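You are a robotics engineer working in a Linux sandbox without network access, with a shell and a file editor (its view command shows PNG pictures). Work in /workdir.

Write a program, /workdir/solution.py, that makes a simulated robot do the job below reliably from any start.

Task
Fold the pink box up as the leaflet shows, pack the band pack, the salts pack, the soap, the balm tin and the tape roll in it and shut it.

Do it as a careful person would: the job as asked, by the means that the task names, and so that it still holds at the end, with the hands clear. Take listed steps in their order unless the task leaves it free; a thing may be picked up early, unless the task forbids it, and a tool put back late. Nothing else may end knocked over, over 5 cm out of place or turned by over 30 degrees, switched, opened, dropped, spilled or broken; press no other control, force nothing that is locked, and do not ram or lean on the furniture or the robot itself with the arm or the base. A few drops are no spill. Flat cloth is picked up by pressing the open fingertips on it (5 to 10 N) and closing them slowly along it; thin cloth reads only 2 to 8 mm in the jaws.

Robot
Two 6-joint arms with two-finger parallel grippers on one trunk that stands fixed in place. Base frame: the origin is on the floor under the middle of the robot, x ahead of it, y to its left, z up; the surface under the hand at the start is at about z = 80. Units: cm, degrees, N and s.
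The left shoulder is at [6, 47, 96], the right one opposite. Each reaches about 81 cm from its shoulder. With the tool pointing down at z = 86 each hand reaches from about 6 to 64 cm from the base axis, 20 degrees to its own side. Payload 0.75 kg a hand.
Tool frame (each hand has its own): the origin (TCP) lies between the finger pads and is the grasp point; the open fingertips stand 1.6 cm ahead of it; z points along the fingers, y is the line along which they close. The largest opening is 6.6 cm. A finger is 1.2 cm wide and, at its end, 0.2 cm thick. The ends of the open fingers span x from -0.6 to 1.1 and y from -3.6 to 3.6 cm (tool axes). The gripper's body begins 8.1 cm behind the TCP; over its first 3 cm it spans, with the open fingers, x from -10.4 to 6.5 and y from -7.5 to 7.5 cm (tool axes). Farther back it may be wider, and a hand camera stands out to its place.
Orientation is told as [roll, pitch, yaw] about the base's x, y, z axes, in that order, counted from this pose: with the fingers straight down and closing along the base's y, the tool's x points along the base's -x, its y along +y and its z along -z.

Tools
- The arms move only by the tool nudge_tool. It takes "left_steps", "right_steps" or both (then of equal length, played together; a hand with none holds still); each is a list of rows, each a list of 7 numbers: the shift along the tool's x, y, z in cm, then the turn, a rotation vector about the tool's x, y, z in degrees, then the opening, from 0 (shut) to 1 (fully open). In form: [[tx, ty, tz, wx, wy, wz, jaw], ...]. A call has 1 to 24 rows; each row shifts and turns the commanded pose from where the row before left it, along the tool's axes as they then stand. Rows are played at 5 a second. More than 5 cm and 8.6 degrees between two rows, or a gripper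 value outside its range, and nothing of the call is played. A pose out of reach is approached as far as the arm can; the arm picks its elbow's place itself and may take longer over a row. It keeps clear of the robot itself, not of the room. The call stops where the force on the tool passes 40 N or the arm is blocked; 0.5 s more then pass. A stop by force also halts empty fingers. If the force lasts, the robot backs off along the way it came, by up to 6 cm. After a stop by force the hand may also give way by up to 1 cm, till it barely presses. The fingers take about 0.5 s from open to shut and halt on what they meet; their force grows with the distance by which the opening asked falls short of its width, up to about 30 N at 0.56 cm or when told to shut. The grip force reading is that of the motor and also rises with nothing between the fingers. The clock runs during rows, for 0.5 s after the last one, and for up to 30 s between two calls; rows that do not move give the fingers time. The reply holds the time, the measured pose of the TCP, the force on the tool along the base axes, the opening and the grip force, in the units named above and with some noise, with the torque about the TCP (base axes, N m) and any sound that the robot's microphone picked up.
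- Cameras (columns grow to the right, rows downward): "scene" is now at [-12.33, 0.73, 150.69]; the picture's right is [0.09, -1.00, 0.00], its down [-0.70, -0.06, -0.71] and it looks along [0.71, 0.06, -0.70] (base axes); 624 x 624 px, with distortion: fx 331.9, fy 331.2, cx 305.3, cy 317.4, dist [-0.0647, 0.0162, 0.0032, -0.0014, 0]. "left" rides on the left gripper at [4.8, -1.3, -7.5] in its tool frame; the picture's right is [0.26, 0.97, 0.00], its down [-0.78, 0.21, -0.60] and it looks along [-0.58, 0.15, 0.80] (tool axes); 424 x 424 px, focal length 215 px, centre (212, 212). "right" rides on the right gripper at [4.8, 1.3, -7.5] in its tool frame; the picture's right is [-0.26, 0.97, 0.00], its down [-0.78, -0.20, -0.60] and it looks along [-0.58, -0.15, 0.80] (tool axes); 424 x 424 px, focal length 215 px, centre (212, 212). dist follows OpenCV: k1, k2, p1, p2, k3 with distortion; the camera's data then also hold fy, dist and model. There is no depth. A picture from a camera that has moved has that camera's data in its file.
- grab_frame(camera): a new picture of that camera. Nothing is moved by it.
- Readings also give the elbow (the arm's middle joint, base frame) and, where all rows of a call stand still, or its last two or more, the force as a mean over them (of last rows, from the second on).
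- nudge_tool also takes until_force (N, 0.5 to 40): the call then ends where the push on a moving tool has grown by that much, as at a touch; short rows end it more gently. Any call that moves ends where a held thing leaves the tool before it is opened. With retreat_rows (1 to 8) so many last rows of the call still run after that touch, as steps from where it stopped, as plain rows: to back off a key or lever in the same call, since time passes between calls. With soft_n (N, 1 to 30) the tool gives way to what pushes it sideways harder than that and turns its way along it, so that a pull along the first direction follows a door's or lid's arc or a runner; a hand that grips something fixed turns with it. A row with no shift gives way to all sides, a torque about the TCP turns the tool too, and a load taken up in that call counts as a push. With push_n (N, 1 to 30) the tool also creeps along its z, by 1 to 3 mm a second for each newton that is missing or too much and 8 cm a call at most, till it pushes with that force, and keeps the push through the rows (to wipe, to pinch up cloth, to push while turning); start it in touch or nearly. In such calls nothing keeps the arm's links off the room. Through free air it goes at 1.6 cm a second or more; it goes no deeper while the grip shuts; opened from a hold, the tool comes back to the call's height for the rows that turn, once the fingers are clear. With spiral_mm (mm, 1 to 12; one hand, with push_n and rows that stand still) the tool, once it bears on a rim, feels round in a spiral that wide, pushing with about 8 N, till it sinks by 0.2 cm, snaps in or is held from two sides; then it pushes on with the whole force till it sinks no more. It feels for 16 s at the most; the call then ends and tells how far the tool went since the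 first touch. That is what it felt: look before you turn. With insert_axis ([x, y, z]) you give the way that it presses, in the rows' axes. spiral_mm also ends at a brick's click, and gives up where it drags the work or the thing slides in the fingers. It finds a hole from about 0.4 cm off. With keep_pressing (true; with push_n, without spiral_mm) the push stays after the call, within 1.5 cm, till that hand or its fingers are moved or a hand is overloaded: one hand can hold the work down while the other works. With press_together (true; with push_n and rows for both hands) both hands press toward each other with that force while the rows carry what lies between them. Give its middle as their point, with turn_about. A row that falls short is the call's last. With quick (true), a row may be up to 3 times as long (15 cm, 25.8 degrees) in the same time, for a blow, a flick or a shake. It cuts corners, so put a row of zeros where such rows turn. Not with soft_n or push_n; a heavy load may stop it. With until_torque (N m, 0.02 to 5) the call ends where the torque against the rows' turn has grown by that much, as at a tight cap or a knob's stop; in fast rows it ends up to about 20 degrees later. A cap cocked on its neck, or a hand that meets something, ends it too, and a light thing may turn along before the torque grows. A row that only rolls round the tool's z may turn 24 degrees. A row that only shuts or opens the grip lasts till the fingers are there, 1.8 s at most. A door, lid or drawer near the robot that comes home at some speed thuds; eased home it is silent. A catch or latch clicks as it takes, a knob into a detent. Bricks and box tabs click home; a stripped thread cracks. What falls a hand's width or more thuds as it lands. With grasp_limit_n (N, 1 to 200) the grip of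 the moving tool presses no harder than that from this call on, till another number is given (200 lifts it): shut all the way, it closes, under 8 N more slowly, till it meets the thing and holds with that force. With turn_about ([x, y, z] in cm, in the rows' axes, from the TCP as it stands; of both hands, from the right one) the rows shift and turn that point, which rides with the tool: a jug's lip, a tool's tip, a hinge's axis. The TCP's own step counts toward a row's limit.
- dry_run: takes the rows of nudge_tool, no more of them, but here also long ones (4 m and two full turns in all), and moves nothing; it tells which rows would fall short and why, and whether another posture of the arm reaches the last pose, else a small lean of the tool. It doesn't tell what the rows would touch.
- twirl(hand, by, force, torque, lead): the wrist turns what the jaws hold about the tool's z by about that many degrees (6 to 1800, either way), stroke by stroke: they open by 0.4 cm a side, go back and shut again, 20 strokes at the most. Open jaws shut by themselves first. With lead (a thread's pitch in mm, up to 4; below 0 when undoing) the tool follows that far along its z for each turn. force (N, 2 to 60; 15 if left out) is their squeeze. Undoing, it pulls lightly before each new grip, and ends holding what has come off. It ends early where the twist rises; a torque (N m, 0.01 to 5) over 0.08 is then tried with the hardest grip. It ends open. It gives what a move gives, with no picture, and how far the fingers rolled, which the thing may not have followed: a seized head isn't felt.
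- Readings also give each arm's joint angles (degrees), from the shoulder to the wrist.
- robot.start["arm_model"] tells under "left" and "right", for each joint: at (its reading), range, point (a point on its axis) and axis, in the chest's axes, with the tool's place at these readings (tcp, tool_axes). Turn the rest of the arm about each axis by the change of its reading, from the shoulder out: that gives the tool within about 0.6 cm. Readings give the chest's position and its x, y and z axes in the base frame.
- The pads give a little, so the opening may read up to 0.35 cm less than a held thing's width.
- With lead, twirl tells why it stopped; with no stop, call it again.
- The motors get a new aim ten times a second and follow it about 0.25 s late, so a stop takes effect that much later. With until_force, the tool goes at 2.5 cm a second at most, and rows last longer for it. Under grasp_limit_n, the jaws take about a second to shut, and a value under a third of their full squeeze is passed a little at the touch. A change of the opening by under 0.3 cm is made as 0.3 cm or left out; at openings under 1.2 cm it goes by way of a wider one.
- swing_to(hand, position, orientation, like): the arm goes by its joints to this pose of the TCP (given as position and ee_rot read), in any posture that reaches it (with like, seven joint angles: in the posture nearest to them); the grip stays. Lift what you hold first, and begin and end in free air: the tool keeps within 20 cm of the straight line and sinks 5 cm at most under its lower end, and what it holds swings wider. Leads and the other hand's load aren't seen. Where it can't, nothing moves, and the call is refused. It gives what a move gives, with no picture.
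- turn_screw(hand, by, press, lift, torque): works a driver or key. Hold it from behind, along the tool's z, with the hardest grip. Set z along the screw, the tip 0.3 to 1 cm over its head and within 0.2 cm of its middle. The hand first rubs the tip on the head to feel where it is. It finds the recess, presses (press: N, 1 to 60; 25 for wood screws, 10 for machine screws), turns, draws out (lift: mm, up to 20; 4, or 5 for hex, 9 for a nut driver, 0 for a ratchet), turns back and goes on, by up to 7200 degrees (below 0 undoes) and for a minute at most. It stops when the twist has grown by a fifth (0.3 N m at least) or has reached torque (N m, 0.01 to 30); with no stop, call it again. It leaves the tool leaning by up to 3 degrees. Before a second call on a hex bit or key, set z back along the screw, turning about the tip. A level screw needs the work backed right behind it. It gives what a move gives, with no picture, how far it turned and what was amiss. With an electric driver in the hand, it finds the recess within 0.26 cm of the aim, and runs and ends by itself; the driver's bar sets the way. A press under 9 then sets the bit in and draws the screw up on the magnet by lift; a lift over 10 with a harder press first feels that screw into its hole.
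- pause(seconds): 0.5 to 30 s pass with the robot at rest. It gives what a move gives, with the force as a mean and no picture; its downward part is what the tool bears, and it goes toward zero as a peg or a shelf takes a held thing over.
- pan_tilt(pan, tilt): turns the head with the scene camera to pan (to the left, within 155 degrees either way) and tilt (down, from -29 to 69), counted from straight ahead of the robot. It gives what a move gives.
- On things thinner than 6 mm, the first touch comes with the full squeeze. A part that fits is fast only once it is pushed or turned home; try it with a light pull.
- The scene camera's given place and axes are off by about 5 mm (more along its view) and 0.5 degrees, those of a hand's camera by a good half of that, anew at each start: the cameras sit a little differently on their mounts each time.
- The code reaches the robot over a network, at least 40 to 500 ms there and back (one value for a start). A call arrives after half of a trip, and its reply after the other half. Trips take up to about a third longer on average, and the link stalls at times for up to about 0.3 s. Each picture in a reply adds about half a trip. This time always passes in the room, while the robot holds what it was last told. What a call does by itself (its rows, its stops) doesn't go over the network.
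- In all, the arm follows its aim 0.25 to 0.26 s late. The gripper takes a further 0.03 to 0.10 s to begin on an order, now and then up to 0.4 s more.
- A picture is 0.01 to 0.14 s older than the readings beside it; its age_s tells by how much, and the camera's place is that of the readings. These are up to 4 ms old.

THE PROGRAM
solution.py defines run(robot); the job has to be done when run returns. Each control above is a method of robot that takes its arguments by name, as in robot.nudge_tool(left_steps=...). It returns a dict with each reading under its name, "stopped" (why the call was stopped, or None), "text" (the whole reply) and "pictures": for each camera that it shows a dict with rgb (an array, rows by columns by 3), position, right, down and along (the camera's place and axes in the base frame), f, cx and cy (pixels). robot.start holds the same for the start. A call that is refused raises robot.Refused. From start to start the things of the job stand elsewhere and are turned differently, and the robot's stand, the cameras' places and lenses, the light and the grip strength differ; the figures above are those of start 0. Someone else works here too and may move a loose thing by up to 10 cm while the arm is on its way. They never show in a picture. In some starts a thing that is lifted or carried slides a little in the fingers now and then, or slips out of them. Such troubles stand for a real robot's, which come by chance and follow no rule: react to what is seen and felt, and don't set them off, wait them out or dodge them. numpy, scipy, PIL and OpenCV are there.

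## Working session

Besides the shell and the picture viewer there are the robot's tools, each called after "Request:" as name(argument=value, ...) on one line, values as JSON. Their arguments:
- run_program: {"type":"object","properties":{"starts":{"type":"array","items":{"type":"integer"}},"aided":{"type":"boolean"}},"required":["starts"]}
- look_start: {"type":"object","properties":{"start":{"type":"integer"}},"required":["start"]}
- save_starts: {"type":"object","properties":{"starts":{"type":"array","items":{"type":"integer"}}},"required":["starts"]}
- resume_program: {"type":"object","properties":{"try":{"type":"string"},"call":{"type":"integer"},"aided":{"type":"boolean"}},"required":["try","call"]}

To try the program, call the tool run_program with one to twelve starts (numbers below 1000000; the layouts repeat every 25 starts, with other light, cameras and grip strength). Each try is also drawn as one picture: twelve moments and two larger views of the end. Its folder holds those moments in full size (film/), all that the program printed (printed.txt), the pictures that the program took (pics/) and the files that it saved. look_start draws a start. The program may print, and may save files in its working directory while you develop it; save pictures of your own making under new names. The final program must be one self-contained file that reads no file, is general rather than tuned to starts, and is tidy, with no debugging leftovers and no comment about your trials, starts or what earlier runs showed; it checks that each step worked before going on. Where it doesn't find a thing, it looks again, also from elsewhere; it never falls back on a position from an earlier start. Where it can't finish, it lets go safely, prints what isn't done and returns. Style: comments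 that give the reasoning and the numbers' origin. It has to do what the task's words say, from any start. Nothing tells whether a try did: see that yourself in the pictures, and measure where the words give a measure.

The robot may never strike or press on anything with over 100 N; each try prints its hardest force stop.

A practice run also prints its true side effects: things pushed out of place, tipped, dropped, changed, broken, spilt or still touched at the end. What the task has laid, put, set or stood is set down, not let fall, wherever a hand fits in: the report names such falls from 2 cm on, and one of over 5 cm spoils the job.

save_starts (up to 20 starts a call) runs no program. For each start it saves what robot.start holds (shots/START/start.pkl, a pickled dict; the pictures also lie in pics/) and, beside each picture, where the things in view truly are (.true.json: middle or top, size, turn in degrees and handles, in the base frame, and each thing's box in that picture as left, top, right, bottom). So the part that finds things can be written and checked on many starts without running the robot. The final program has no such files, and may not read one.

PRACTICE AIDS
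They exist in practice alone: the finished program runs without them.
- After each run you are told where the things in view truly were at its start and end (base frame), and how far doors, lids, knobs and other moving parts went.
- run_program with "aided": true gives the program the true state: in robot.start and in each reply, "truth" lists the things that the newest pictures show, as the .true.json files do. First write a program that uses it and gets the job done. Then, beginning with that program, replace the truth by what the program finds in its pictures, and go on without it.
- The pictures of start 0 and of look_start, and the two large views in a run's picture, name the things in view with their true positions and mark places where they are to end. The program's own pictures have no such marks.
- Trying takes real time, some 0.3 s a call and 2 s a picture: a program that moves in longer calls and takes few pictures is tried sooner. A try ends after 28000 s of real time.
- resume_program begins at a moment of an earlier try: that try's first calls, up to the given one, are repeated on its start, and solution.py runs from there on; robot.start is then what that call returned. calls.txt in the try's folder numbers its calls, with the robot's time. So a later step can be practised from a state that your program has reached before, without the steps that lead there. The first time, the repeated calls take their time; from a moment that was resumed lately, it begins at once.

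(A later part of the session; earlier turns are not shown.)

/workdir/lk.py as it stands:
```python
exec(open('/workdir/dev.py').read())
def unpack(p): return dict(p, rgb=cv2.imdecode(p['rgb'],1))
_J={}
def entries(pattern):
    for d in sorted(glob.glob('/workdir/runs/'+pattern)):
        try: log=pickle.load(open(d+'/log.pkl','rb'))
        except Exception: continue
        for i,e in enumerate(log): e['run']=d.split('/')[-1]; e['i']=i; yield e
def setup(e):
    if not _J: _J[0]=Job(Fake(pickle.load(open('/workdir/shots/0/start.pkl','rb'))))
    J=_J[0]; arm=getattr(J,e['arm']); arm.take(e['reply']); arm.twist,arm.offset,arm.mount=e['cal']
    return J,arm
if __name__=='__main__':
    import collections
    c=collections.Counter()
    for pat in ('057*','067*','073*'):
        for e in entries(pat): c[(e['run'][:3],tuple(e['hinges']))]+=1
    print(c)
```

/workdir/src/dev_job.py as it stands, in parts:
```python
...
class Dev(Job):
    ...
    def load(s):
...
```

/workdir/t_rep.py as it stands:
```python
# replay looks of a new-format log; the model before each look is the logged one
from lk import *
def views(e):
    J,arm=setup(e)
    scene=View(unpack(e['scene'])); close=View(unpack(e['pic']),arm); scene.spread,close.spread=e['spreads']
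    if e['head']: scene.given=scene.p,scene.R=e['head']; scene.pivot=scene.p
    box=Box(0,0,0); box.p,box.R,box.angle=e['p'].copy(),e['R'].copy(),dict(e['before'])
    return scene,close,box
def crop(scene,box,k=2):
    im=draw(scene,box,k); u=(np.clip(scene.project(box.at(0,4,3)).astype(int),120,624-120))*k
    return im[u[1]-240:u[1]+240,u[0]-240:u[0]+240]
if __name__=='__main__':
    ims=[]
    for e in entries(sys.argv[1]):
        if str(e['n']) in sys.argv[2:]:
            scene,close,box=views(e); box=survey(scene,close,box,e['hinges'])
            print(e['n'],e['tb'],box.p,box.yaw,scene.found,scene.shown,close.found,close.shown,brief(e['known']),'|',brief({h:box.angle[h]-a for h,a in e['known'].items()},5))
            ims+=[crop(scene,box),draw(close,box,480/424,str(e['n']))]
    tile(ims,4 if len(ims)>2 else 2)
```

```bash
cd /workdir && p(){ awk "/^(BAD)?(look|LOOK) $2 /{f=1} f{print} /^(BAD)?(look|LOOK) $3 /{exit}" runs/077_start$1/printed.txt | sed -E 's/stopped in (row [0-9]+) \((\w+) hand\): the force on the tool passed its limit/\1 \2/; s/\(the readings.*//' | cut -c1-170; echo; }; grep -n "^look" runs/077_start108/printed.txt | awk '{printf $2" "}'; echo; grep -A22 "wing+=26" runs/077_start108/printed.txt | sed -E 's/stopped in (row [0-9]+) \((\w+) hand\): the force on the tool passed its limit/\1 \2/; s/\(the readings.*//' | cut -c1-150 | head -20; echo; awk '/saved ears\+/,/saved ears-/' runs/077_start102/printed.txt | sed -E 's/stopped in (row [0-9]+) \((\w+) hand\): the force on the tool passed its limit/\1 \2/; s/\(the readings.*//' | cut -c1-150; echo;  awk '/saved front/,/saved be\+/' runs/077_start106/printed.txt | sed -E 's/stopped in (row [0-9]+) \((\w+) hand\): the force on the tool passed its limit/\1 \2/; s/\(the readings.*//' | cut -c1-170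 | uniq
```

```text
4 7 17 27 37 46 55 64 68 77 80 90 101 110 118 123 126 135 138 147 150 159 162 171 179 188 191 194 203 207 216 219 230 241 251 260 269 272 281 284 294 303 312 318 321 326 330 339 342 351 379 387 396 399 409 419 425 433 439 445 453 461 464 473 476 485 493 504 515 518 527 530 539 542 549 556 563 573 581 589 593 602 633 668 685 704 722 732 735 742 757 774 780 783 790 808 825 831 834 841 858 864 867 873 
look 419 l s294/312 h79/88 box [39.7 23.5] 1.4 ([ 0. -0.]) wing+=26 | ERR 
   STOP 422 row 2 left at 48 N 
   pinch tilt 1.0 slid -0.00 spare 0.14 dz 0.04 err [0. 0. 0.] w6.2/6.6 gf 0.2 F [-4  0  5] [39.7, 23.5] 
look 425 l s294/312 h94/103 box [39.7 23.4] 1.7 ([ 0.1 -0.1]) wing+=20 | ERR 
   STOP 430 row 2 left at 47 N 
   pinch tilt 1.0 slid 0.00 spare -0.27 dz 0.01 err [0. 0. 0.] w5.8/6.6 gf 0.1 F [-4  0  3] [39.6, 23.5] wing+=25
look 433 l s294/312 h99/109 box [39.6 23.4] 1.7 ([-0. -0.]) wing+=20 | ERR 
   STOP 436 row 2 left at 46 N 
   pinch tilt 1.0 slid 0.06 spare -0.01 dz -0.07 err [0. 0. 0.] w6.1/6.6 gf 4.2 F [-3 -1  4] [39.6, 23.4] wing+=25
look 439 l s292/313 h103/109 box [39.4 23.3] 1.8 ([-0.1 -0.1]) wing+=22 | ERR 
   STOP 442 row 2 left at 49 N 
   pinch tilt 1.0 slid -0.08 spare 0.19 dz -0.05 err [0. 0. 0.] w6.3/6.6 gf 3.4 F [-3  1 -1] [39.4, 23.4] wing+=26
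look 445 l s293/310 h99/108 box [39.4 23.3] 2.4 ([ 0. -0.]) wing+=20 | ERR 
   pinch tilt 1.0 slid 0.02 spare 0.08 dz -0.08 err [-0.6 -0.  -0. ] w6.2/6.6 gf 12.1 F [ 0  0 37] [39.3, 23.3] wing+=25
   STOP 449 row 20 left at 43 N 
   stroke 20>153 press 13/11 err [0. 0. 0.] w1.7/0.8 gf 5.5 F [0 1 9] [39.3, 23.4] wing+=138
look 453 l s277/299 h74/81 box [39.  23.5] 3.3 ([-0.  -0.1]) wing+=58 | ERR 
   stroke 58>163 press 13/11 err [-0.1 -0.2 -0.2] w0.9/1.0 gf 0.1 F [ 6  1 21] [39.1, 23.6] wing+=168
look 461 l s282/299 h82/92 box [38.9 23.7] 3.6 ([-0.  -0.1]) wing+=99 | ERR 
== saved wing+ call 461 t 837.5

== saved ears+ call 212 t 447.2
look 215 l s236/253 h83/92 box [45.1 25. ] -6.1 ([ 0.  -0.6]) side-=86 | ERR 
look 224 l s236/265 h89/93 box [44.7 25.5] -1.4 ([-0.  -0.5]) side-=87 | ERR 
look 227 l s211/228 h108/118 box [44.7 25.6] -1.1 ([ 0.  -0.4]) front ear-=-12 side-=87 | ERR 
   STOP 229 stopped in row 18 (left hand): the arm was blocked (hand on something outside); the commanded pose is now the 
   ear err [0. 0. 0.] w5.9/0.4 gf 0.7 F [ 1 -1  1] [42.4, 30.5] frontE-=32 side-=92
look 234 l s203/221 h75/84 box [42.6 30.6] 27.7 ([-0.1 -0.5]) front ear-=21 side-=83 | ERR 
Trying to fold in the near ears: the box has crept away.
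look 242 l s249/265 h94/105 box [42.7 30.6] 27.8 ([-0.  -0.5]) side-=82 | ERR 
look 251 l s227/256 h86/100 box [44.4 25.9] -0.3 ([-0.2 -0.5]) side-=88 | ERR 
look 254 l s207/224 h97/115 box [44.5 25.9] -0.2 ([-0.1 -0.5]) front ear-=-0 side-=87 | ERR frontE-=-22
   STOP 256 row 17 left at 48 N 
   ear err [0. 0. 0.] w6.1/0.4 gf 1.1 F [-4  4  1] [44.6, 26.4] frontE-=74 side-=81
look 261 l s186/205 h101/119 box [45.1 27.9] -1.4 ([-0.2 -0.5]) front ear-=38 side-=81 | ERR 
   STOP 263 row 18 left at 49 N 
   ear err [0. 0. 0.] w5.5/0.4 gf 2.2 F [0 0 7] [45.3, 28.4] frontE-=79
look 268 l s200/231 h96/109 box [45.1 30. ] -3.9 ([-0.2 -0.5]) front ear-=37 side-=79 | ERR 
Trying to fold in the near ears: the box has crept away.
look 276 l s241/278 h80/96 box [45.1 30. ] -3.9 ([-0.2 -0.5]) side-=80 | ERR 
look 285 l s241/260 h81/95 box [44.2 26.4] -0.2 ([-0.1 -0.6]) side-=88 | ERR 
look 288 l s209/231 h112/127 box [44.3 26.5] 0.1 ([-0.  -0.5]) front ear-=38 side-=87 | ERR 
   STOP 290 row 18 left at 50 N 
   ear err [0. 0. 0.] w5.2/0.4 gf 2.1 F [-1  2  6] [44.3, 26.9] frontE-=88 side-=84
look 295 l s198/211 h92/116 box [44.4 28.8] -2.1 ([-0.1 -0.6]) front ear-=46 side-=81 | ERR 
   ear err [-0.4  0.1 -0. ] w0.8/0.4 gf 8.6 F [ 1  1 11] [43.6, 29.1] frontE-=143 side-=73
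look 304 l s229/247 h101/110 box [43.7 29.3] -3.0 ([ 0.  -0.5]) front ear-=75 side-=71 | ERR 
look 307 l s262/296 h132/142 box [43.8 29.3] -3.2 ([ 0.1 -0.5]) back ear-=-14 side-=70 | ERR 
   ear err [-0.4 -0.3 -0.1] w0.8/0.4 gf 9.2 F [-1  1 17] [43.0, 29.1] backE-=138 side-=77
look 316 l s268/305 h111/119 box [42.6 28.2] 0.4 ([-0.1 -0.6]) back ear-=76 side-=70 | ERR 
== saved ears- call 316 t 598.4

== saved front call 292 t 554.0
look 296 l s180/194 h66/91 box [37.9 24.7] -2.5 ([-0.1 -0. ]) side-=84 | ERR frontE+=-8
look 305 l s197/213 h70/90 box [39.4 22.4] 0.4 ([-0.1 -0. ]) side-=90 | ERR frontE-=-8 frontE+=-8
look 308 l s289/309 h39/63 box [39.4 22.4] 0.6 ([-0.1  0. ]) front=37 side+=84 side-=91 | ERR frontE+=-7
look 314 r s253/273 h22/32 box [39.5 22.4] 0.3 ([-0. -0.])  | ERR frontE-=-8 frontE+=-7
   vee tilt -42 err [0.3 0.4 0.9] w2.8/2.8 gf 0.1 F [-10 -23  13] [39.5, 22.4] frontE-=101 top=111 side+=88 front=52 frontE+=104
   STOP 320 row 5 left at 45 N 
   wall up err [0. 0. 0.] w2.8/2.8 gf 0.9 F [ 7 10  3] [39.5, 22.4] frontE-=88 top=106 side+=88 front=61 frontE+=97
   half over err [ 0.3 -0.2  0.9] w2.9/2.8 gf 2.7 F [ 5  4 16] [39.6, 23.0] frontE-=91 top=104 side+=88 front=65 frontE+=99
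   straddled err [ 0.4 -0.3  1.3] w5.2/5.1 gf 0.9 F [ 3 -2 14] [39.6, 23.0] frontE-=91 frontE+=99 top=101 inner=6 front=65 side+=89
   STOP 330 row 13 left at 48 N 
   240 err [0. 0. 0.] w3.7/4.0 gf 0.0 F [-6  4  1] [39.8, 22.9] frontE-=90 frontE+=98 top=100 inner=7 front=65 side+=89
   STOP 333 row 5 left at 50 N 
   squeezed 14 err [0. 0. 0.] w1.3/2.0 gf 0.0 F [-1 -1  3] [40.3, 21.6] frontE+=91 side+=90 inner=6 top=102 front=61 frontE-=88
   STOP 334 row 7 left at 40 N 
   upright err [0. 0. 0.] w0.9/1.0 gf 0.1 F [ 6 -6  4] [40.3, 21.6] frontE+=88 side+=90 inner=5 top=103 front=59 frontE-=88
look 342 l s274/304 h154/246 box [40.1 24. ] -0.1 ([0.1 0. ]) front=40 | ERR inner=94 frontE+=9
look 344 l s268/280 h168/174 box [40. 24.] -0.2 ([-0.  0.]) inner=-3 front=41 | ERR 
Trying to roll the front wall over: the front wall did not lock.
look 353 l s185/212 h72/85 box [40. 24.] -0.5 ([ 0. -0.]) side-=89 | ERR frontE+=9
   STOP 356 row 4 left at 45 N 
look 360 l s207/217 h66/87 box [39.5 23.2] 0.0 ([-0. -0.]) side-=90 | ERR frontE+=9
look 363 l s276/301 h31/49 box [39.6 23.2] 0.3 ([0.1 0. ]) front=39 side+=87 side-=91 | ERR frontE+=10
   STOP 364 row 3 left at 40 N 
look 369 r s252/267 h41/65 box [39.7 23.1] -0.1 ([-0.1 -0. ])  | ERR frontE+=10
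   vee tilt -42 err [0.2 0.3 1. ] w2.8/2.8 gf 0.1 F [ -5 -12   4] [39.8, 23.1] frontE-=87 top=104 inner=2 side+=85 front=45
   wall up err [ 0.4 -0.1  0.6] w2.9/2.8 gf 1.3 F [ -9 -19   1] [39.8, 23.1] top=77 inner=1 front=81 side+=83 side-=90
   half over err [0.3 0.1 0.8] w2.8/2.8 gf 1.3 F [-2 -5  8] [39.9, 23.2] top=96 front=84 inner=5 side+=90
   straddled err [-0.4  0.1 -1.8] w5.1/5.1 gf 0.1 F [ 3 -3  6] [39.8, 23.1] side+=90 top=92 front=88 inner=39
   240 err [-0.2  0.1 -0.1] w4.0/4.0 gf 5.5 F [-3  2 33] [39.8, 22.8] side+=90 top=98 front=89 inner=53
   squeezed 14 err [ 0.4  0.1 -0.1] w1.9/2.0 gf 20.6 F [-5  5 19] [40.0, 22.4] side+=90 inner=103 front=91 top=70
   upright err [ 0.2 -0.2 -0.6] w0.8/1.0 gf 28.8 F [-6  5 12] [39.9, 22.7] side+=90 front=90 inner=103 top=78
   SOUND 390 heard: click, click
look 397 l s274/288 h204/229 box [39.7 23.3] 1.1 ([0. 0.]) front=89 | ERR 
   STOP 401 row 6 left at 42 N 
   top pressed err [0. 0. 0.] w6.5/6.6 gf 0.0 F [0 0 4] [39.9, 23.1] top=95 inner=84
== saved roll call 402 t 727.0
look 405 l s287/302 h50/56 box [39.8 23. ] 1.2 ([-0.1 -0. ]) back ear+=72 | ERR top=-10 inner=11
   STOP 407 row 15 left at 46 N 
   ear err [0. 0. 0.] w2.8/2.7 gf 0.1 F [-3  2  3] [40.3, 22.7] backE+=164 inner=84 top=95
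look 412 l s277/294 h53/69 box [41.7 22. ] 1.7 ([-0.2 -0.1]) back ear+=89 | ERR top=-10 inner=11
== saved be+ call 412 t 742.3
```

```bash
cd /workdir && python3 - <<'EOF'
import pickle,numpy as np
np.set_printoptions(precision=2,suppress=True,linewidth=200)
for r in ('077_start102','077_start104','077_start106','077_start108','075_start10'):
    print(r)
    for l in ['side-','side+','inner','roll','wing+','flap','wing-','packed']:
        try: st=pickle.load(open(f'runs/{r}/state_{l}.pkl','rb'))
        except Exception: continue
        a=st['arms'][0][0]; print('  %-7s'%l,np.degrees(a['learnt'][0]),np.degrees(a['learnt'][1]),a['offset'])
EOF
python3 t_rep.py 077_start102 227 234 254 261
```

```text
077_start102
  side-   [-0.09  0.01  0.34  0.3   0.21  0.04] [ 0.04  0.26  0.01 -0.16 -0.38 -0.18] [ 0.08 -0.18  0.01]
  side+   [ 0.04  0.34 -0.13  0.19 -0.1   0.21] [ 0.05  0.8  -0.25 -0.01 -0.12 -0.18] [-0.04 -0.11  0.09]
  inner   [-0.07  0.1   0.08  0.56 -0.03 -0.32] [ 0.03  0.53 -0.09  0.17 -0.18 -0.07] [-0.12 -0.14 -0.11]
  roll    [ 0.06  0.14  0.25  0.65  0.17 -0.14] [-0.05  0.53 -0.34  0.17  0.18 -0.07] [ 0.07 -0.11 -0.03]
  wing+   [ 0.16  0.34  0.23 -0.3   0.44 -0.14] [ 0.19  0.46 -0.36  0.17  0.    0.34] [ 0.31 -0.06  0.22]
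  flap    [ 0.12 -0.01 -0.5  -1.26  0.62 -0.48] [ 0.24  0.48 -0.57  0.17  0.4   1.22] [-0.05 -0.18 -0.1 ]
  wing-   [ 0.38 -0.32 -0.21 -0.77  1.17 -0.19] [ 0.14  0.67 -0.83 -0.4   0.66  0.99] [-0.12 -0.19 -0.02]
  packed  [-0.3   0.65 -1.02  0.65  1.18 -0.24] [-0.33  0.42 -0.85  0.4   0.49 -0.51] [0.1  0.01 0.02]
077_start104
  side-   [ 0.26 -0.36  0.73 -0.2  -0.12  0.91] [ 0.26 -0.02  0.23 -0.63 -0.3   0.97] [-0.08 -0.01 -0.01]
  side+   [-0.05  0.4  -0.19  0.28  0.45 -0.08] [ 0.04  0.5  -0.45 -0.05  0.09  0.19] [-0.09 -0.2   0.05]
  inner   [-0.09  0.07 -0.39 -0.04  0.37  0.12] [ 0.37  0.9  -0.21 -0.24  0.01  0.19] [-0.41 -0.39  0.08]
  roll    [-0.16  0.67  0.16 -0.01  0.1  -0.11] [ 0.2   0.45 -0.41 -0.14 -0.09  0.17] [-0.17 -0.39 -0.07]
  wing+   [-0.01  0.5  -0.13 -0.89  0.25 -0.11] [ 0.18  0.45 -0.57 -0.14 -0.47  0.97] [-0.22 -0.2  -0.09]
  flap    [ 0.11  0.22 -0.18 -1.28  0.21  0.19] [ 0.05  0.79 -0.56 -0.32 -0.19  0.76] [-0.06 -0.08  0.06]
  wing-   [-0.21  0.25 -0.07 -1.61  0.06 -0.15] [ 0.12  0.86 -0.46 -0.32 -0.16  1.28] [-0.23 -0.07  0.03]
077_start106
  side-   [ 0.02  0.14  0.19 -0.19  0.12  0.  ] [-0.03  0.63  0.03  0.   -0.21  0.21] [-0.13  0.1   0.08]
  side+   [-0.14  0.55 -0.18  0.03 -0.25  0.05] [ 0.13  0.77  0.17 -0.   -0.54 -0.01] [-0.06  0.07  0.  ]
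  inner   [-0.21  0.65 -0.3   0.01  0.08 -0.58] [ 0.19  0.42  0.2   0.21 -0.15  0.42] [-0.21 -0.23  0.01]
  roll    [ 0.07  0.17  0.36  0.04 -0.13 -0.07] [ 0.04  2.42  0.37 -0.07 -0.51 -0.33] [-0.06 -0.16  0.06]
  wing+   [-0.03  0.16  0.01  0.03  0.04  0.11] [ 0.09  0.82  0.41 -0.22 -0.54 -0.13] [ 0.2  -0.06  0.05]
  flap    [ 0.02  0.17 -0.37 -0.16  0.04  0.18] [-0.09  0.53  0.41 -0.22  0.07 -0.1 ] [-0.03 -0.04  0.14]
  wing-   [-0.43  0.19 -0.35 -0.16  0.04 -0.84] [-0.09  0.56  0.01 -0.1   0.12 -0.1 ] [-0.15  0.04  0.09]
077_start108
  side-   [-0.05  0.12  0.11  0.24  0.2   0.17] [-0.06  0.46 -0.13  0.02 -0.4   0.03] [-0.09 -0.17  0.09]
  side+   [-0.05  0.65 -0.37  0.34  0.78  0.01] [ 0.03  0.68 -0.72  0.14  0.16 -0.05] [-0.06 -0.02  0.05]
  inner   [ 0.05  0.55 -0.38  0.8   0.63  0.13] [ 0.07  0.78 -0.07  0.32  0.13 -0.01] [-0.13 -0.17  0.08]
  roll    [-0.05  0.53 -0.05  0.38  0.6  -0.08] [ 0.11  1.27  0.19  0.11  0.25 -0.14] [-0.07 -0.17  0.18]
  wing+   [ 0.01  0.35 -0.11 -0.02  0.6  -0.08] [0.09 1.27 0.19 0.03 0.04 0.01] [ 0.08 -0.1   0.07]
  flap    [-0.07  0.05 -0.15  0.36  0.36 -0.42] [-0.03  0.66  0.07  0.24 -0.44 -0.5 ] [-0.03 -0.07  0.08]
  wing-   [ 0.13 -0.48 -0.05  0.35  0.35  0.43] [ 0.05  0.93 -0.03 -0.48  0.14 -0.52] [-0.25 -0.06  0.08]
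  packed  [-0.1  -0.54  0.85  0.9  -0.44 -0.09] [-0.01  0.73  0.13  0.68 -0.7  -0.48] [-0.05 -0.1   0.14]
075_start10
  side-   [ 0.    0.    0.07 -0.37  0.01  0.18] [-0.09  0.25 -0.14 -0.4  -0.06  0.09] [0.04 0.11 0.18]
  side+   [ 0.06  0.36 -0.1  -0.46  0.38  0.17] [ 0.04  0.52 -0.58 -0.17 -0.11  0.17] [0.08 0.1  0.06]
  inner   [ 0.1   0.16  0.26 -0.3   0.08  0.18] [ 0.22  0.52  0.04 -0.31 -0.47  0.34] [-0.19 -0.04  0.22]
  roll    [ 0.14  0.67 -0.01  0.11 -0.14  0.02] [ 0.27  0.54 -0.03 -0.47 -0.44  0.05] [ 0.07 -0.01  0.05]
  wing+   [ 0.34  0.53 -0.54 -0.61 -0.14  0.23] [ 0.29  0.54 -0.03 -0.81 -0.09 -0.03] [ 0.28  0.14 -0.06]
  flap    [ 0.26 -0.19 -0.27 -0.66  0.04  0.23] [ 0.29  0.54 -0.27 -0.81 -0.3   0.41] [ 0.21  0.11 -0.01]
  wing-   [ 0.07 -0.11 -0.07 -0.49  0.04  0.03] [ 0.1   0.58 -0.34  0.14  0.53  0.07] [-0.02 -0.02  0.06]
  packed  [-0.34  0.06 -0.68  0.31  0.84 -0.83] [-0.31  0.11 -0.57  1.52  0.48 -0.83] [0.   0.01 0.12]
227 ([44.7, 26.0, 80.2], -1.0, 0) [44.74 25.61 80.  ] -1.1183216861330754 211 228 108 118 frontE-=-12 side-=88 backE-=-12 frontE+=77 side+=72 | 
234 ([42.7, 31.1, 80.2], 28.0, 0) [42.61 30.58 80.  ] 27.672849936964017 203 221 75 84 side-=83 frontE-=22 backE-=-12 side+=73 backE+=74 | 
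254 ([44.6, 26.4, 80.2], 0.0, 0) [44.52 25.91 80.  ] -0.15901495127927343 207 224 97 115 frontE-=22 side-=88 backE-=-12 frontE+=77 side+=73 | frontE-=-22
261 ([45.3, 28.4, 80.2], -1.0, 0) [45.11 27.89 80.  ] -1.3708207127529999 186 205 101 119 frontE-=36 side-=81 backE-=-12 side+=73 frontE+=77 | 
```

View /workdir/v/a.png

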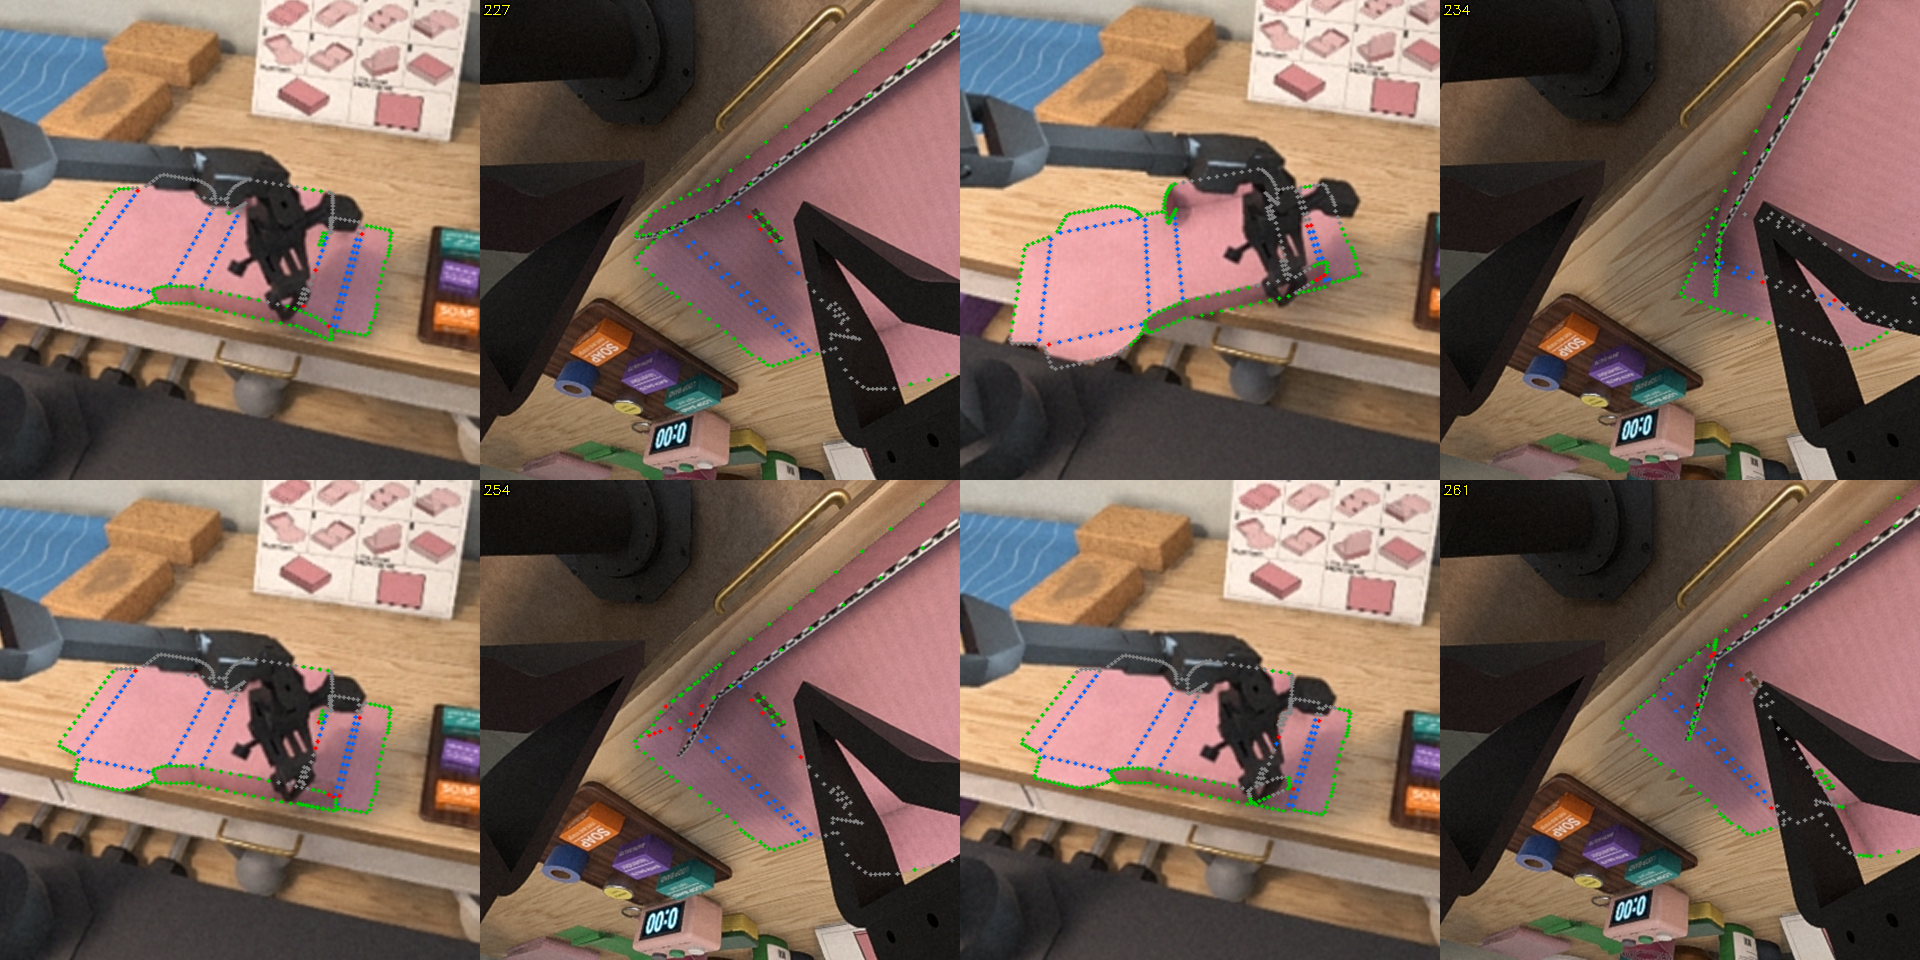

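```bash
cd /workdir && wc -l src/*.py && cat src/00_head.py src/10_arm.py
```

```text
    59 src/00_head.py
   259 src/10_arm.py
   111 src/20_model.py
   355 src/30_vision.py
   114 src/35_goods.py
   138 src/40_moves.py
    32 src/45_look.py
   419 src/50_job.py
   128 src/55_pack.py
   101 src/57_lid.py
    64 src/58_main.py
    16 src/60_run.py
    22 src/dbg.py
    75 src/dev_job.py
    20 src/e1.py
    19 src/e2.py
    23 src/e3.py
    58 src/exp_base.py
    46 src/kin.py
    33 src/lib0.py
    24 src/x1.py
    36 src/x10.py
    10 src/x11.py
    28 src/x12.py
    28 src/x13.py
    28 src/x13_lid_ok.py
    33 src/x14.py
    37 src/x15.py
     4 src/x16.py
    37 src/x17.py
    45 src/x2.py
    11 src/x20.py
    15 src/x21.py
    33 src/x22.py
    34 src/x3.py
    12 src/x4.py
     6 src/x5.py
    25 src/x6.py
    19 src/x7.py
    36 src/x8.py
    11 src/x9.py
  2604 total
import math
import re

import cv2
import numpy as np
from scipy.spatial.transform import Rotation

TABLE = 80.0            # height of the bench top, cm
OPEN = 6.6              # largest opening of the jaws, cm
TIP = np.array([0.3, 0.0, 1.6])         # midway between the fingertips, in tool axes
DOWN = np.diag([-1.0, 1.0, -1.0])       # tool axes at orientation [0, 0, 0]
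X, Y, Z = np.eye(3)


class Trouble(Exception):
    """A step did not work and cannot be put right."""


# ---------------------------------------------------------------- geometry

def rot(v):
    """Rotation matrix of a rotation vector in radians."""
    a = math.sqrt(v[0] * v[0] + v[1] * v[1] + v[2] * v[2])
    if a < 1e-12:
        return np.eye(3)
    x, y, z = v[0] / a, v[1] / a, v[2] / a
    c, s = math.cos(a), math.sin(a)
    k = 1 - c
    return np.array([[c + x * x * k, x * y * k - z * s, x * z * k + y * s],
                     [x * y * k + z * s, c + y * y * k, y * z * k - x * s],
                     [x * z * k - y * s, y * z * k + x * s, c + z * z * k]])


def turn(axis, degrees):
    return rot(unit(axis) * math.radians(degrees))


def rotvec(R):
    return Rotation.from_matrix(R).as_rotvec()


def unit(v):
    v = np.asarray(v, float)
    return v / np.linalg.norm(v)


def orthonormal(R):
    u, _, vt = np.linalg.svd(R)
    return u @ vt


def wrap(degrees, period=360.0):
    return (degrees + period / 2) % period - period / 2


def vec(*values):
    return np.array(values, float)


# ---------------------------------------------------------------- the arms

HAND = 21.7                     # cm from the wrist to the fingertips
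MOVING = [0, 1, 3, 4, 5, 6]     # the third of the seven listed joints is rigid
STIFFNESS = 100 * vec(140, 280, 240, 30, 50, 20)     # N cm a radian, from pressing on the bench


class Chain:
    """Kinematics of one arm, from robot.start["arm_model"]."""

    def __init__(self, model, chest):
        self.at = np.radians(np.array(model["at"])[MOVING])
        self.range = np.radians(np.array(model["range"])[MOVING])
        self.point = np.array(model["point"])[MOVING] + chest
        self.axis = np.array([unit(model["axis"][j]) for j in MOVING])
        self.tcp = np.array(model["tcp"]) + chest
        self.R = orthonormal(np.array(model["tool_axes"]).T)
        self.shoulder = self.point[1]

    def forward(self, q):
        """TCP, tool axes, joint axes and joint places at the joint angles q."""
        R, t = np.eye(3), np.zeros(3)
        axes, points = [], []
        for a, p, d in zip(self.axis, self.point, q - self.at):
            axes.append(R @ a)
            points.append(R @ p + t)
            step = rot(a * d)
            R, t = R @ step, R @ (p - step @ p) + t
        return R @ self.tcp + t, R @ self.R, np.array(axes), np.array(points)

    def inverse(self, p, R, q):
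        """Joint angles near q for a pose, and by how much they miss it (cm)."""
        q = q.copy()
        for _ in range(40):
            p1, R1, axes, points = self.forward(q)
            # A turn counts with the 20 cm from the wrist to the TCP.
            miss = np.r_[p - p1, 20 * rotvec(R @ R1.T)]
            if np.abs(miss).max() < 2e-3:
                break
            J = np.vstack([np.cross(axes, p1 - points).T, 20 * axes.T])
            d = np.linalg.solve(J.T @ J + 0.3 * np.eye(6), J.T @ miss)
            q = np.clip(q + d * min(1, 0.4 / (np.abs(d).max() + 1e-12)), *self.range.T)
        return q, float(np.linalg.norm(miss))


class Pose:
    """The place of the point midway between the fingertips, the tool's axes, the opening (cm).

    press (N) is the push down on the bench; squeeze (cm) is how far the opening that is
    asked for falls short of the true one.
    """

    def __init__(self, tip, R, gap, press=0.0, squeeze=0.0):
        self.tip, self.R, self.gap = np.array(tip, float), R, gap
        self.press, self.squeeze = press, squeeze

    def but(self, shift=0.0, **changes):
        other = Pose(**dict(vars(self), **changes))
        other.tip += shift
        return other

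    def toward(self, other, f):
        blend = {k: (1 - f) * v + f * getattr(other, k) for k, v in vars(self).items()}
        return Pose(**dict(blend, R=rot(f * rotvec(other.R @ self.R.T)) @ self.R))


class Arm:
    """One arm, driven in true coordinates.

    Two things stand between a command and the fingertips. Each joint trails its
    command by a dead band, which is learnt from the readings and added ahead of time.
    And the readings are off by a turn and a shift, which the hand camera measures.
    """

    def __init__(self, robot, name):
        self.robot, self.name = robot, name
        start = robot.start
        self.chain = Chain(start["arm_model"][name], np.array(start["chest position"]))
        self.clicks = 0
        self.take(start)
        self.command = self.chain.forward(self.q)[:2]
        self.q_command = self.q.copy()
        self.learnt = np.zeros((2, 6))
        self.twist, self.offset = np.eye(3), np.zeros(3)    # true pose from read pose
        self.sighted = False
        self.mount = np.zeros(3)        # the camera's true place less its given one, tool axes
        self.goal = self.pose()

    def take(self, reply):
        self.reply = reply
        self.clicks += " ".join(re.findall(r"heard: (.*)", reply["text"])).count("click")
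        self.read_p = np.array(reply[self.name + "_position"], float)
        self.read_R = Rotation.from_euler(
            "xyz", reply[self.name + "_ee_rot"], degrees=True).as_matrix() @ DOWN
        self.width = reply[self.name + "_grip_width"]
        rough = np.radians(np.array(reply[self.name + "_joint angles"])[MOVING])
        self.q = self.chain.inverse(self.read_p, self.read_R, rough)[0]

    def pose(self):
        R = self.twist @ self.read_R
        return Pose(self.read_p + self.offset + R @ TIP, R, self.width)

    def solve(self, pose, q):
        return self.chain.inverse(pose.tip - pose.R @ TIP - self.offset, self.twist.T @ pose.R, q)

    def load(self, pose, q):
        """Lead of the command over each joint that makes the pose's push."""
        tcp, R, axes, points = self.chain.forward(q)
        return -pose.press * np.cross(axes, tcp + R @ TIP - points)[:, 2] / STIFFNESS

    def band(self, q):
        """Lead of the command over each joint as it moves down (row 0) or up (row 1).

        Measured in slow steps. The shoulder's friction grows with the arm's reach.
        """
        wrist = self.chain.forward(q)[3][4]
        reach = np.linalg.norm((wrist - self.chain.shoulder)[:2])
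        lift = max(0.7, 1.4 + 0.06 * (reach - 38))
        return self.learnt + np.radians([[-0.2, -lift, -0.5, -0.35, -0.45, -0.3],
                                         [0.2, 0.6, 0.55, 0.35, 0.45, 0.3]])

    def plan(self, poses, speed):
        """Rows that lead through the poses; a row takes 0.2 s and speed is in cm/s."""
        path, last = [], self.goal
        for pose in poses:
            # A turn moves the wrist, 20 cm behind the tips, about 0.35 cm a degree.
            angle = math.degrees(np.linalg.norm(rotvec(pose.R @ last.R.T)))
            way = np.linalg.norm(pose.tip - last.tip)
            n = max(1, math.ceil(max(way, 0.2 * angle) / (0.2 * speed) - 0.01),
                    math.ceil(angle / 6.5), math.ceil(way / 3))
            path += [last.toward(pose, (i + 1) / n) for i in range(n)]
            last = pose
        rows, states = [], []
        # An arm that presses is bent out of the pose, and must not try to get back to it.
        q = self.solve(self.goal, self.q)[0] if self.goal.press else self.q
        p0, R0 = self.command
        lead = self.q_command - q - self.load(self.goal, q)
        rising, turned = self.goal.press > 0 > lead[1], q[1]
        for pose in path:
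            q1, miss = self.solve(pose, q)
            if miss > 0.1 or q1[2] < math.radians(12):
                raise Trouble("a pose is out of the %s arm's reach" % self.name)
            band = self.band(q1)
            moves = np.abs(q1 - q) > math.radians(0.05)
            lead = np.where(moves, np.where(q1 > q, band[1], band[0]), np.clip(lead, *band))
            if not -math.radians(0.25) < q1[1] - turned < math.radians(0.05):
                rising, turned = q1[1] < turned, q1[1]
            if pose.press > 0:
                # A shoulder at rest would swallow the push, and a rising one, given its
                # whole lead, would lift the fingertip off: both err toward pressing harder.
                lead[1] = band[0, 1] * max(0.25, 1 - pose.press / 13) if rising else band[1, 1]
            q_command = q1 + lead + self.load(pose, q1)
            q = np.where(moves, q1, q)
            p1, R1 = self.chain.forward(q_command)[:2]
            spin = rotvec(R0.T @ R1)
            n = max(math.ceil(np.linalg.norm(p1 - p0) / 4.9),
                    math.ceil(math.degrees(np.linalg.norm(spin)) / 8.5), 1)
            for i in range(n):
                Ri = R0 @ rot(spin * i / n)
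                rows.append([float(v) for v in (*(Ri.T @ (p1 - p0) / n), *np.degrees(spin / n),
                                                min(1.0, max(0.0, (pose.gap - pose.squeeze) / OPEN)))])
                states.append((q_command, pose))
            p0, R0 = p1, R1
        return rows, states

    def posture(self, pose):
        """Joint angles for a pose, with the elbow up and the wrist bent down."""
        q = np.radians([30.0, 25, 95, 0, 55, 30])
        wrist = pose.tip - HAND * pose.R[:, 2]
        pointing = rotvec(Rotation.align_vectors(pose.R[:, 2], -Z)[0].as_matrix())
        for f in (0.0, 0.35, 0.7, 1.0):
            R = rot(f * pointing) @ DOWN
            q = self.solve(Pose(wrist + HAND * R[:, 2], R, 0), q)[0]
        _, R, axes, _ = self.chain.forward(q)
        q[5] = math.radians(wrap(math.degrees(q[5] + rotvec(self.twist.T @ pose.R @ R.T) @ axes[5])))
        return self.solve(pose, q)

    def ease(self, poses):
        """Degrees left to the nearest awkward posture along a path; below 0 it is no good.

        Awkward are a joint's stop, an elbow near straight and a wrist near straight,
        where the forearm and the hand would have to spin against each other.
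        """
        q, miss = self.posture(poses[0])
        least = math.inf
        for pose in poses:
            q, miss = self.solve(pose, q)
            if miss > 0.1:
                return -90 - miss
            a, (low, high) = np.degrees(q), np.degrees(self.chain.range.T)
            least = min(least, (a - low).min() - 6, (high - a).min() - 6, a[2] - 22, abs(a[4]) - 14)
        return least

    def travel(self, pose, over, speed=22.0, carrying=False):
        """Go to a pose through free air, with the fingertips at the height over or higher."""
        start = self.goal.but(press=0.0, squeeze=0.0)
        up, down = (p.but(Z * max(0.0, over - p.tip[2])) for p in (start, pose))
        q0, (q1, miss) = self.solve(up, self.q)[0], self.posture(down)
        if miss > 0.1:
            raise Trouble("a pose is out of the %s arm's reach" % self.name)
        # The joints are blended, so that the hand rolls the way its stops allow.
        n = 1 + int(np.abs(q1 - q0).max() / math.radians(20))
        path = [up] if up.tip[2] > start.tip[2] + 0.2 else []
        for f in np.arange(1, n + 1) / n:
            R = self.twist @ self.chain.forward(q0 + f * (q1 - q0))[1]
            path.append(up.toward(down, f).but(R=R))
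        if down.tip[2] > pose.tip[2] + 0.2:
            path.append(pose)
        if not self.move(*path, speed=speed, carrying=carrying):
            raise Trouble("the %s arm was stopped on its way" % self.name)

    def move(self, *poses, speed=12.0, rest=0, carrying=False, **options):
        """Go through the poses; rest adds so many rows that stand still.

        Returns whether it got through. The robot also stops when a grip goes slack,
        which matters only while it is carrying something.
        """
        rows, states = self.plan(poses, speed)
        rows += [[0.0] * 6 + rows[-1][6:]] * rest
        states += states[-1:] * rest
        for i in range(0, len(rows), 24):
            self.take(self.robot.nudge_tool(**{self.name + "_steps": rows[i:i + 24]}, **options))
            self.q_command, self.goal = states[min(i + 24, len(rows)) - 1]
            self.command = self.chain.forward(self.q_command)[:2]
            stopped = self.reply["stopped"]
            if stopped or "out of reach" in self.reply["text"]:
                # The robot has dropped its command and holds where it is.
                self.q_command = self.q.copy()
                self.command = self.chain.forward(self.q)[:2]
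                self.goal = self.pose().but(gap=self.goal.gap)
                slack = re.search(r"row (\d+).*left the tool", stopped or "")
                if carrying or not slack:
                    return False
                left_over = [pose for _, pose in states[i + int(slack.group(1)) - 1:]]
                return self.move(*left_over, speed=speed, **options)
        return True

    def settle(self, within=0.08, tries=4):
        """Close in on the goal in free air, and learn the dead bands on the way."""
        for _ in range(tries):
            now = self.pose()
            angle = np.linalg.norm(rotvec(self.goal.R @ now.R.T))
            if np.linalg.norm(now.tip - self.goal.tip) + 3 * angle < within + 0.02:
                return
            before = self.q
            wanted = self.solve(self.goal, before)[0] - before
            self.move(self.goal)
            band, lead = self.band(self.q), self.q_command - self.q
            for j in np.flatnonzero(np.abs(wanted) > math.radians(0.05)):
                side = int(wanted[j] > 0)
                self.learnt[side, j] += 0.7 * np.clip(lead[j] - band[side, j], -0.01, 0.01)

    def wait(self, seconds):
        self.take(self.robot.pause(seconds=seconds))

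    def grip(self, gap, **options):
        return self.move(self.goal.but(gap=gap), **options)
```

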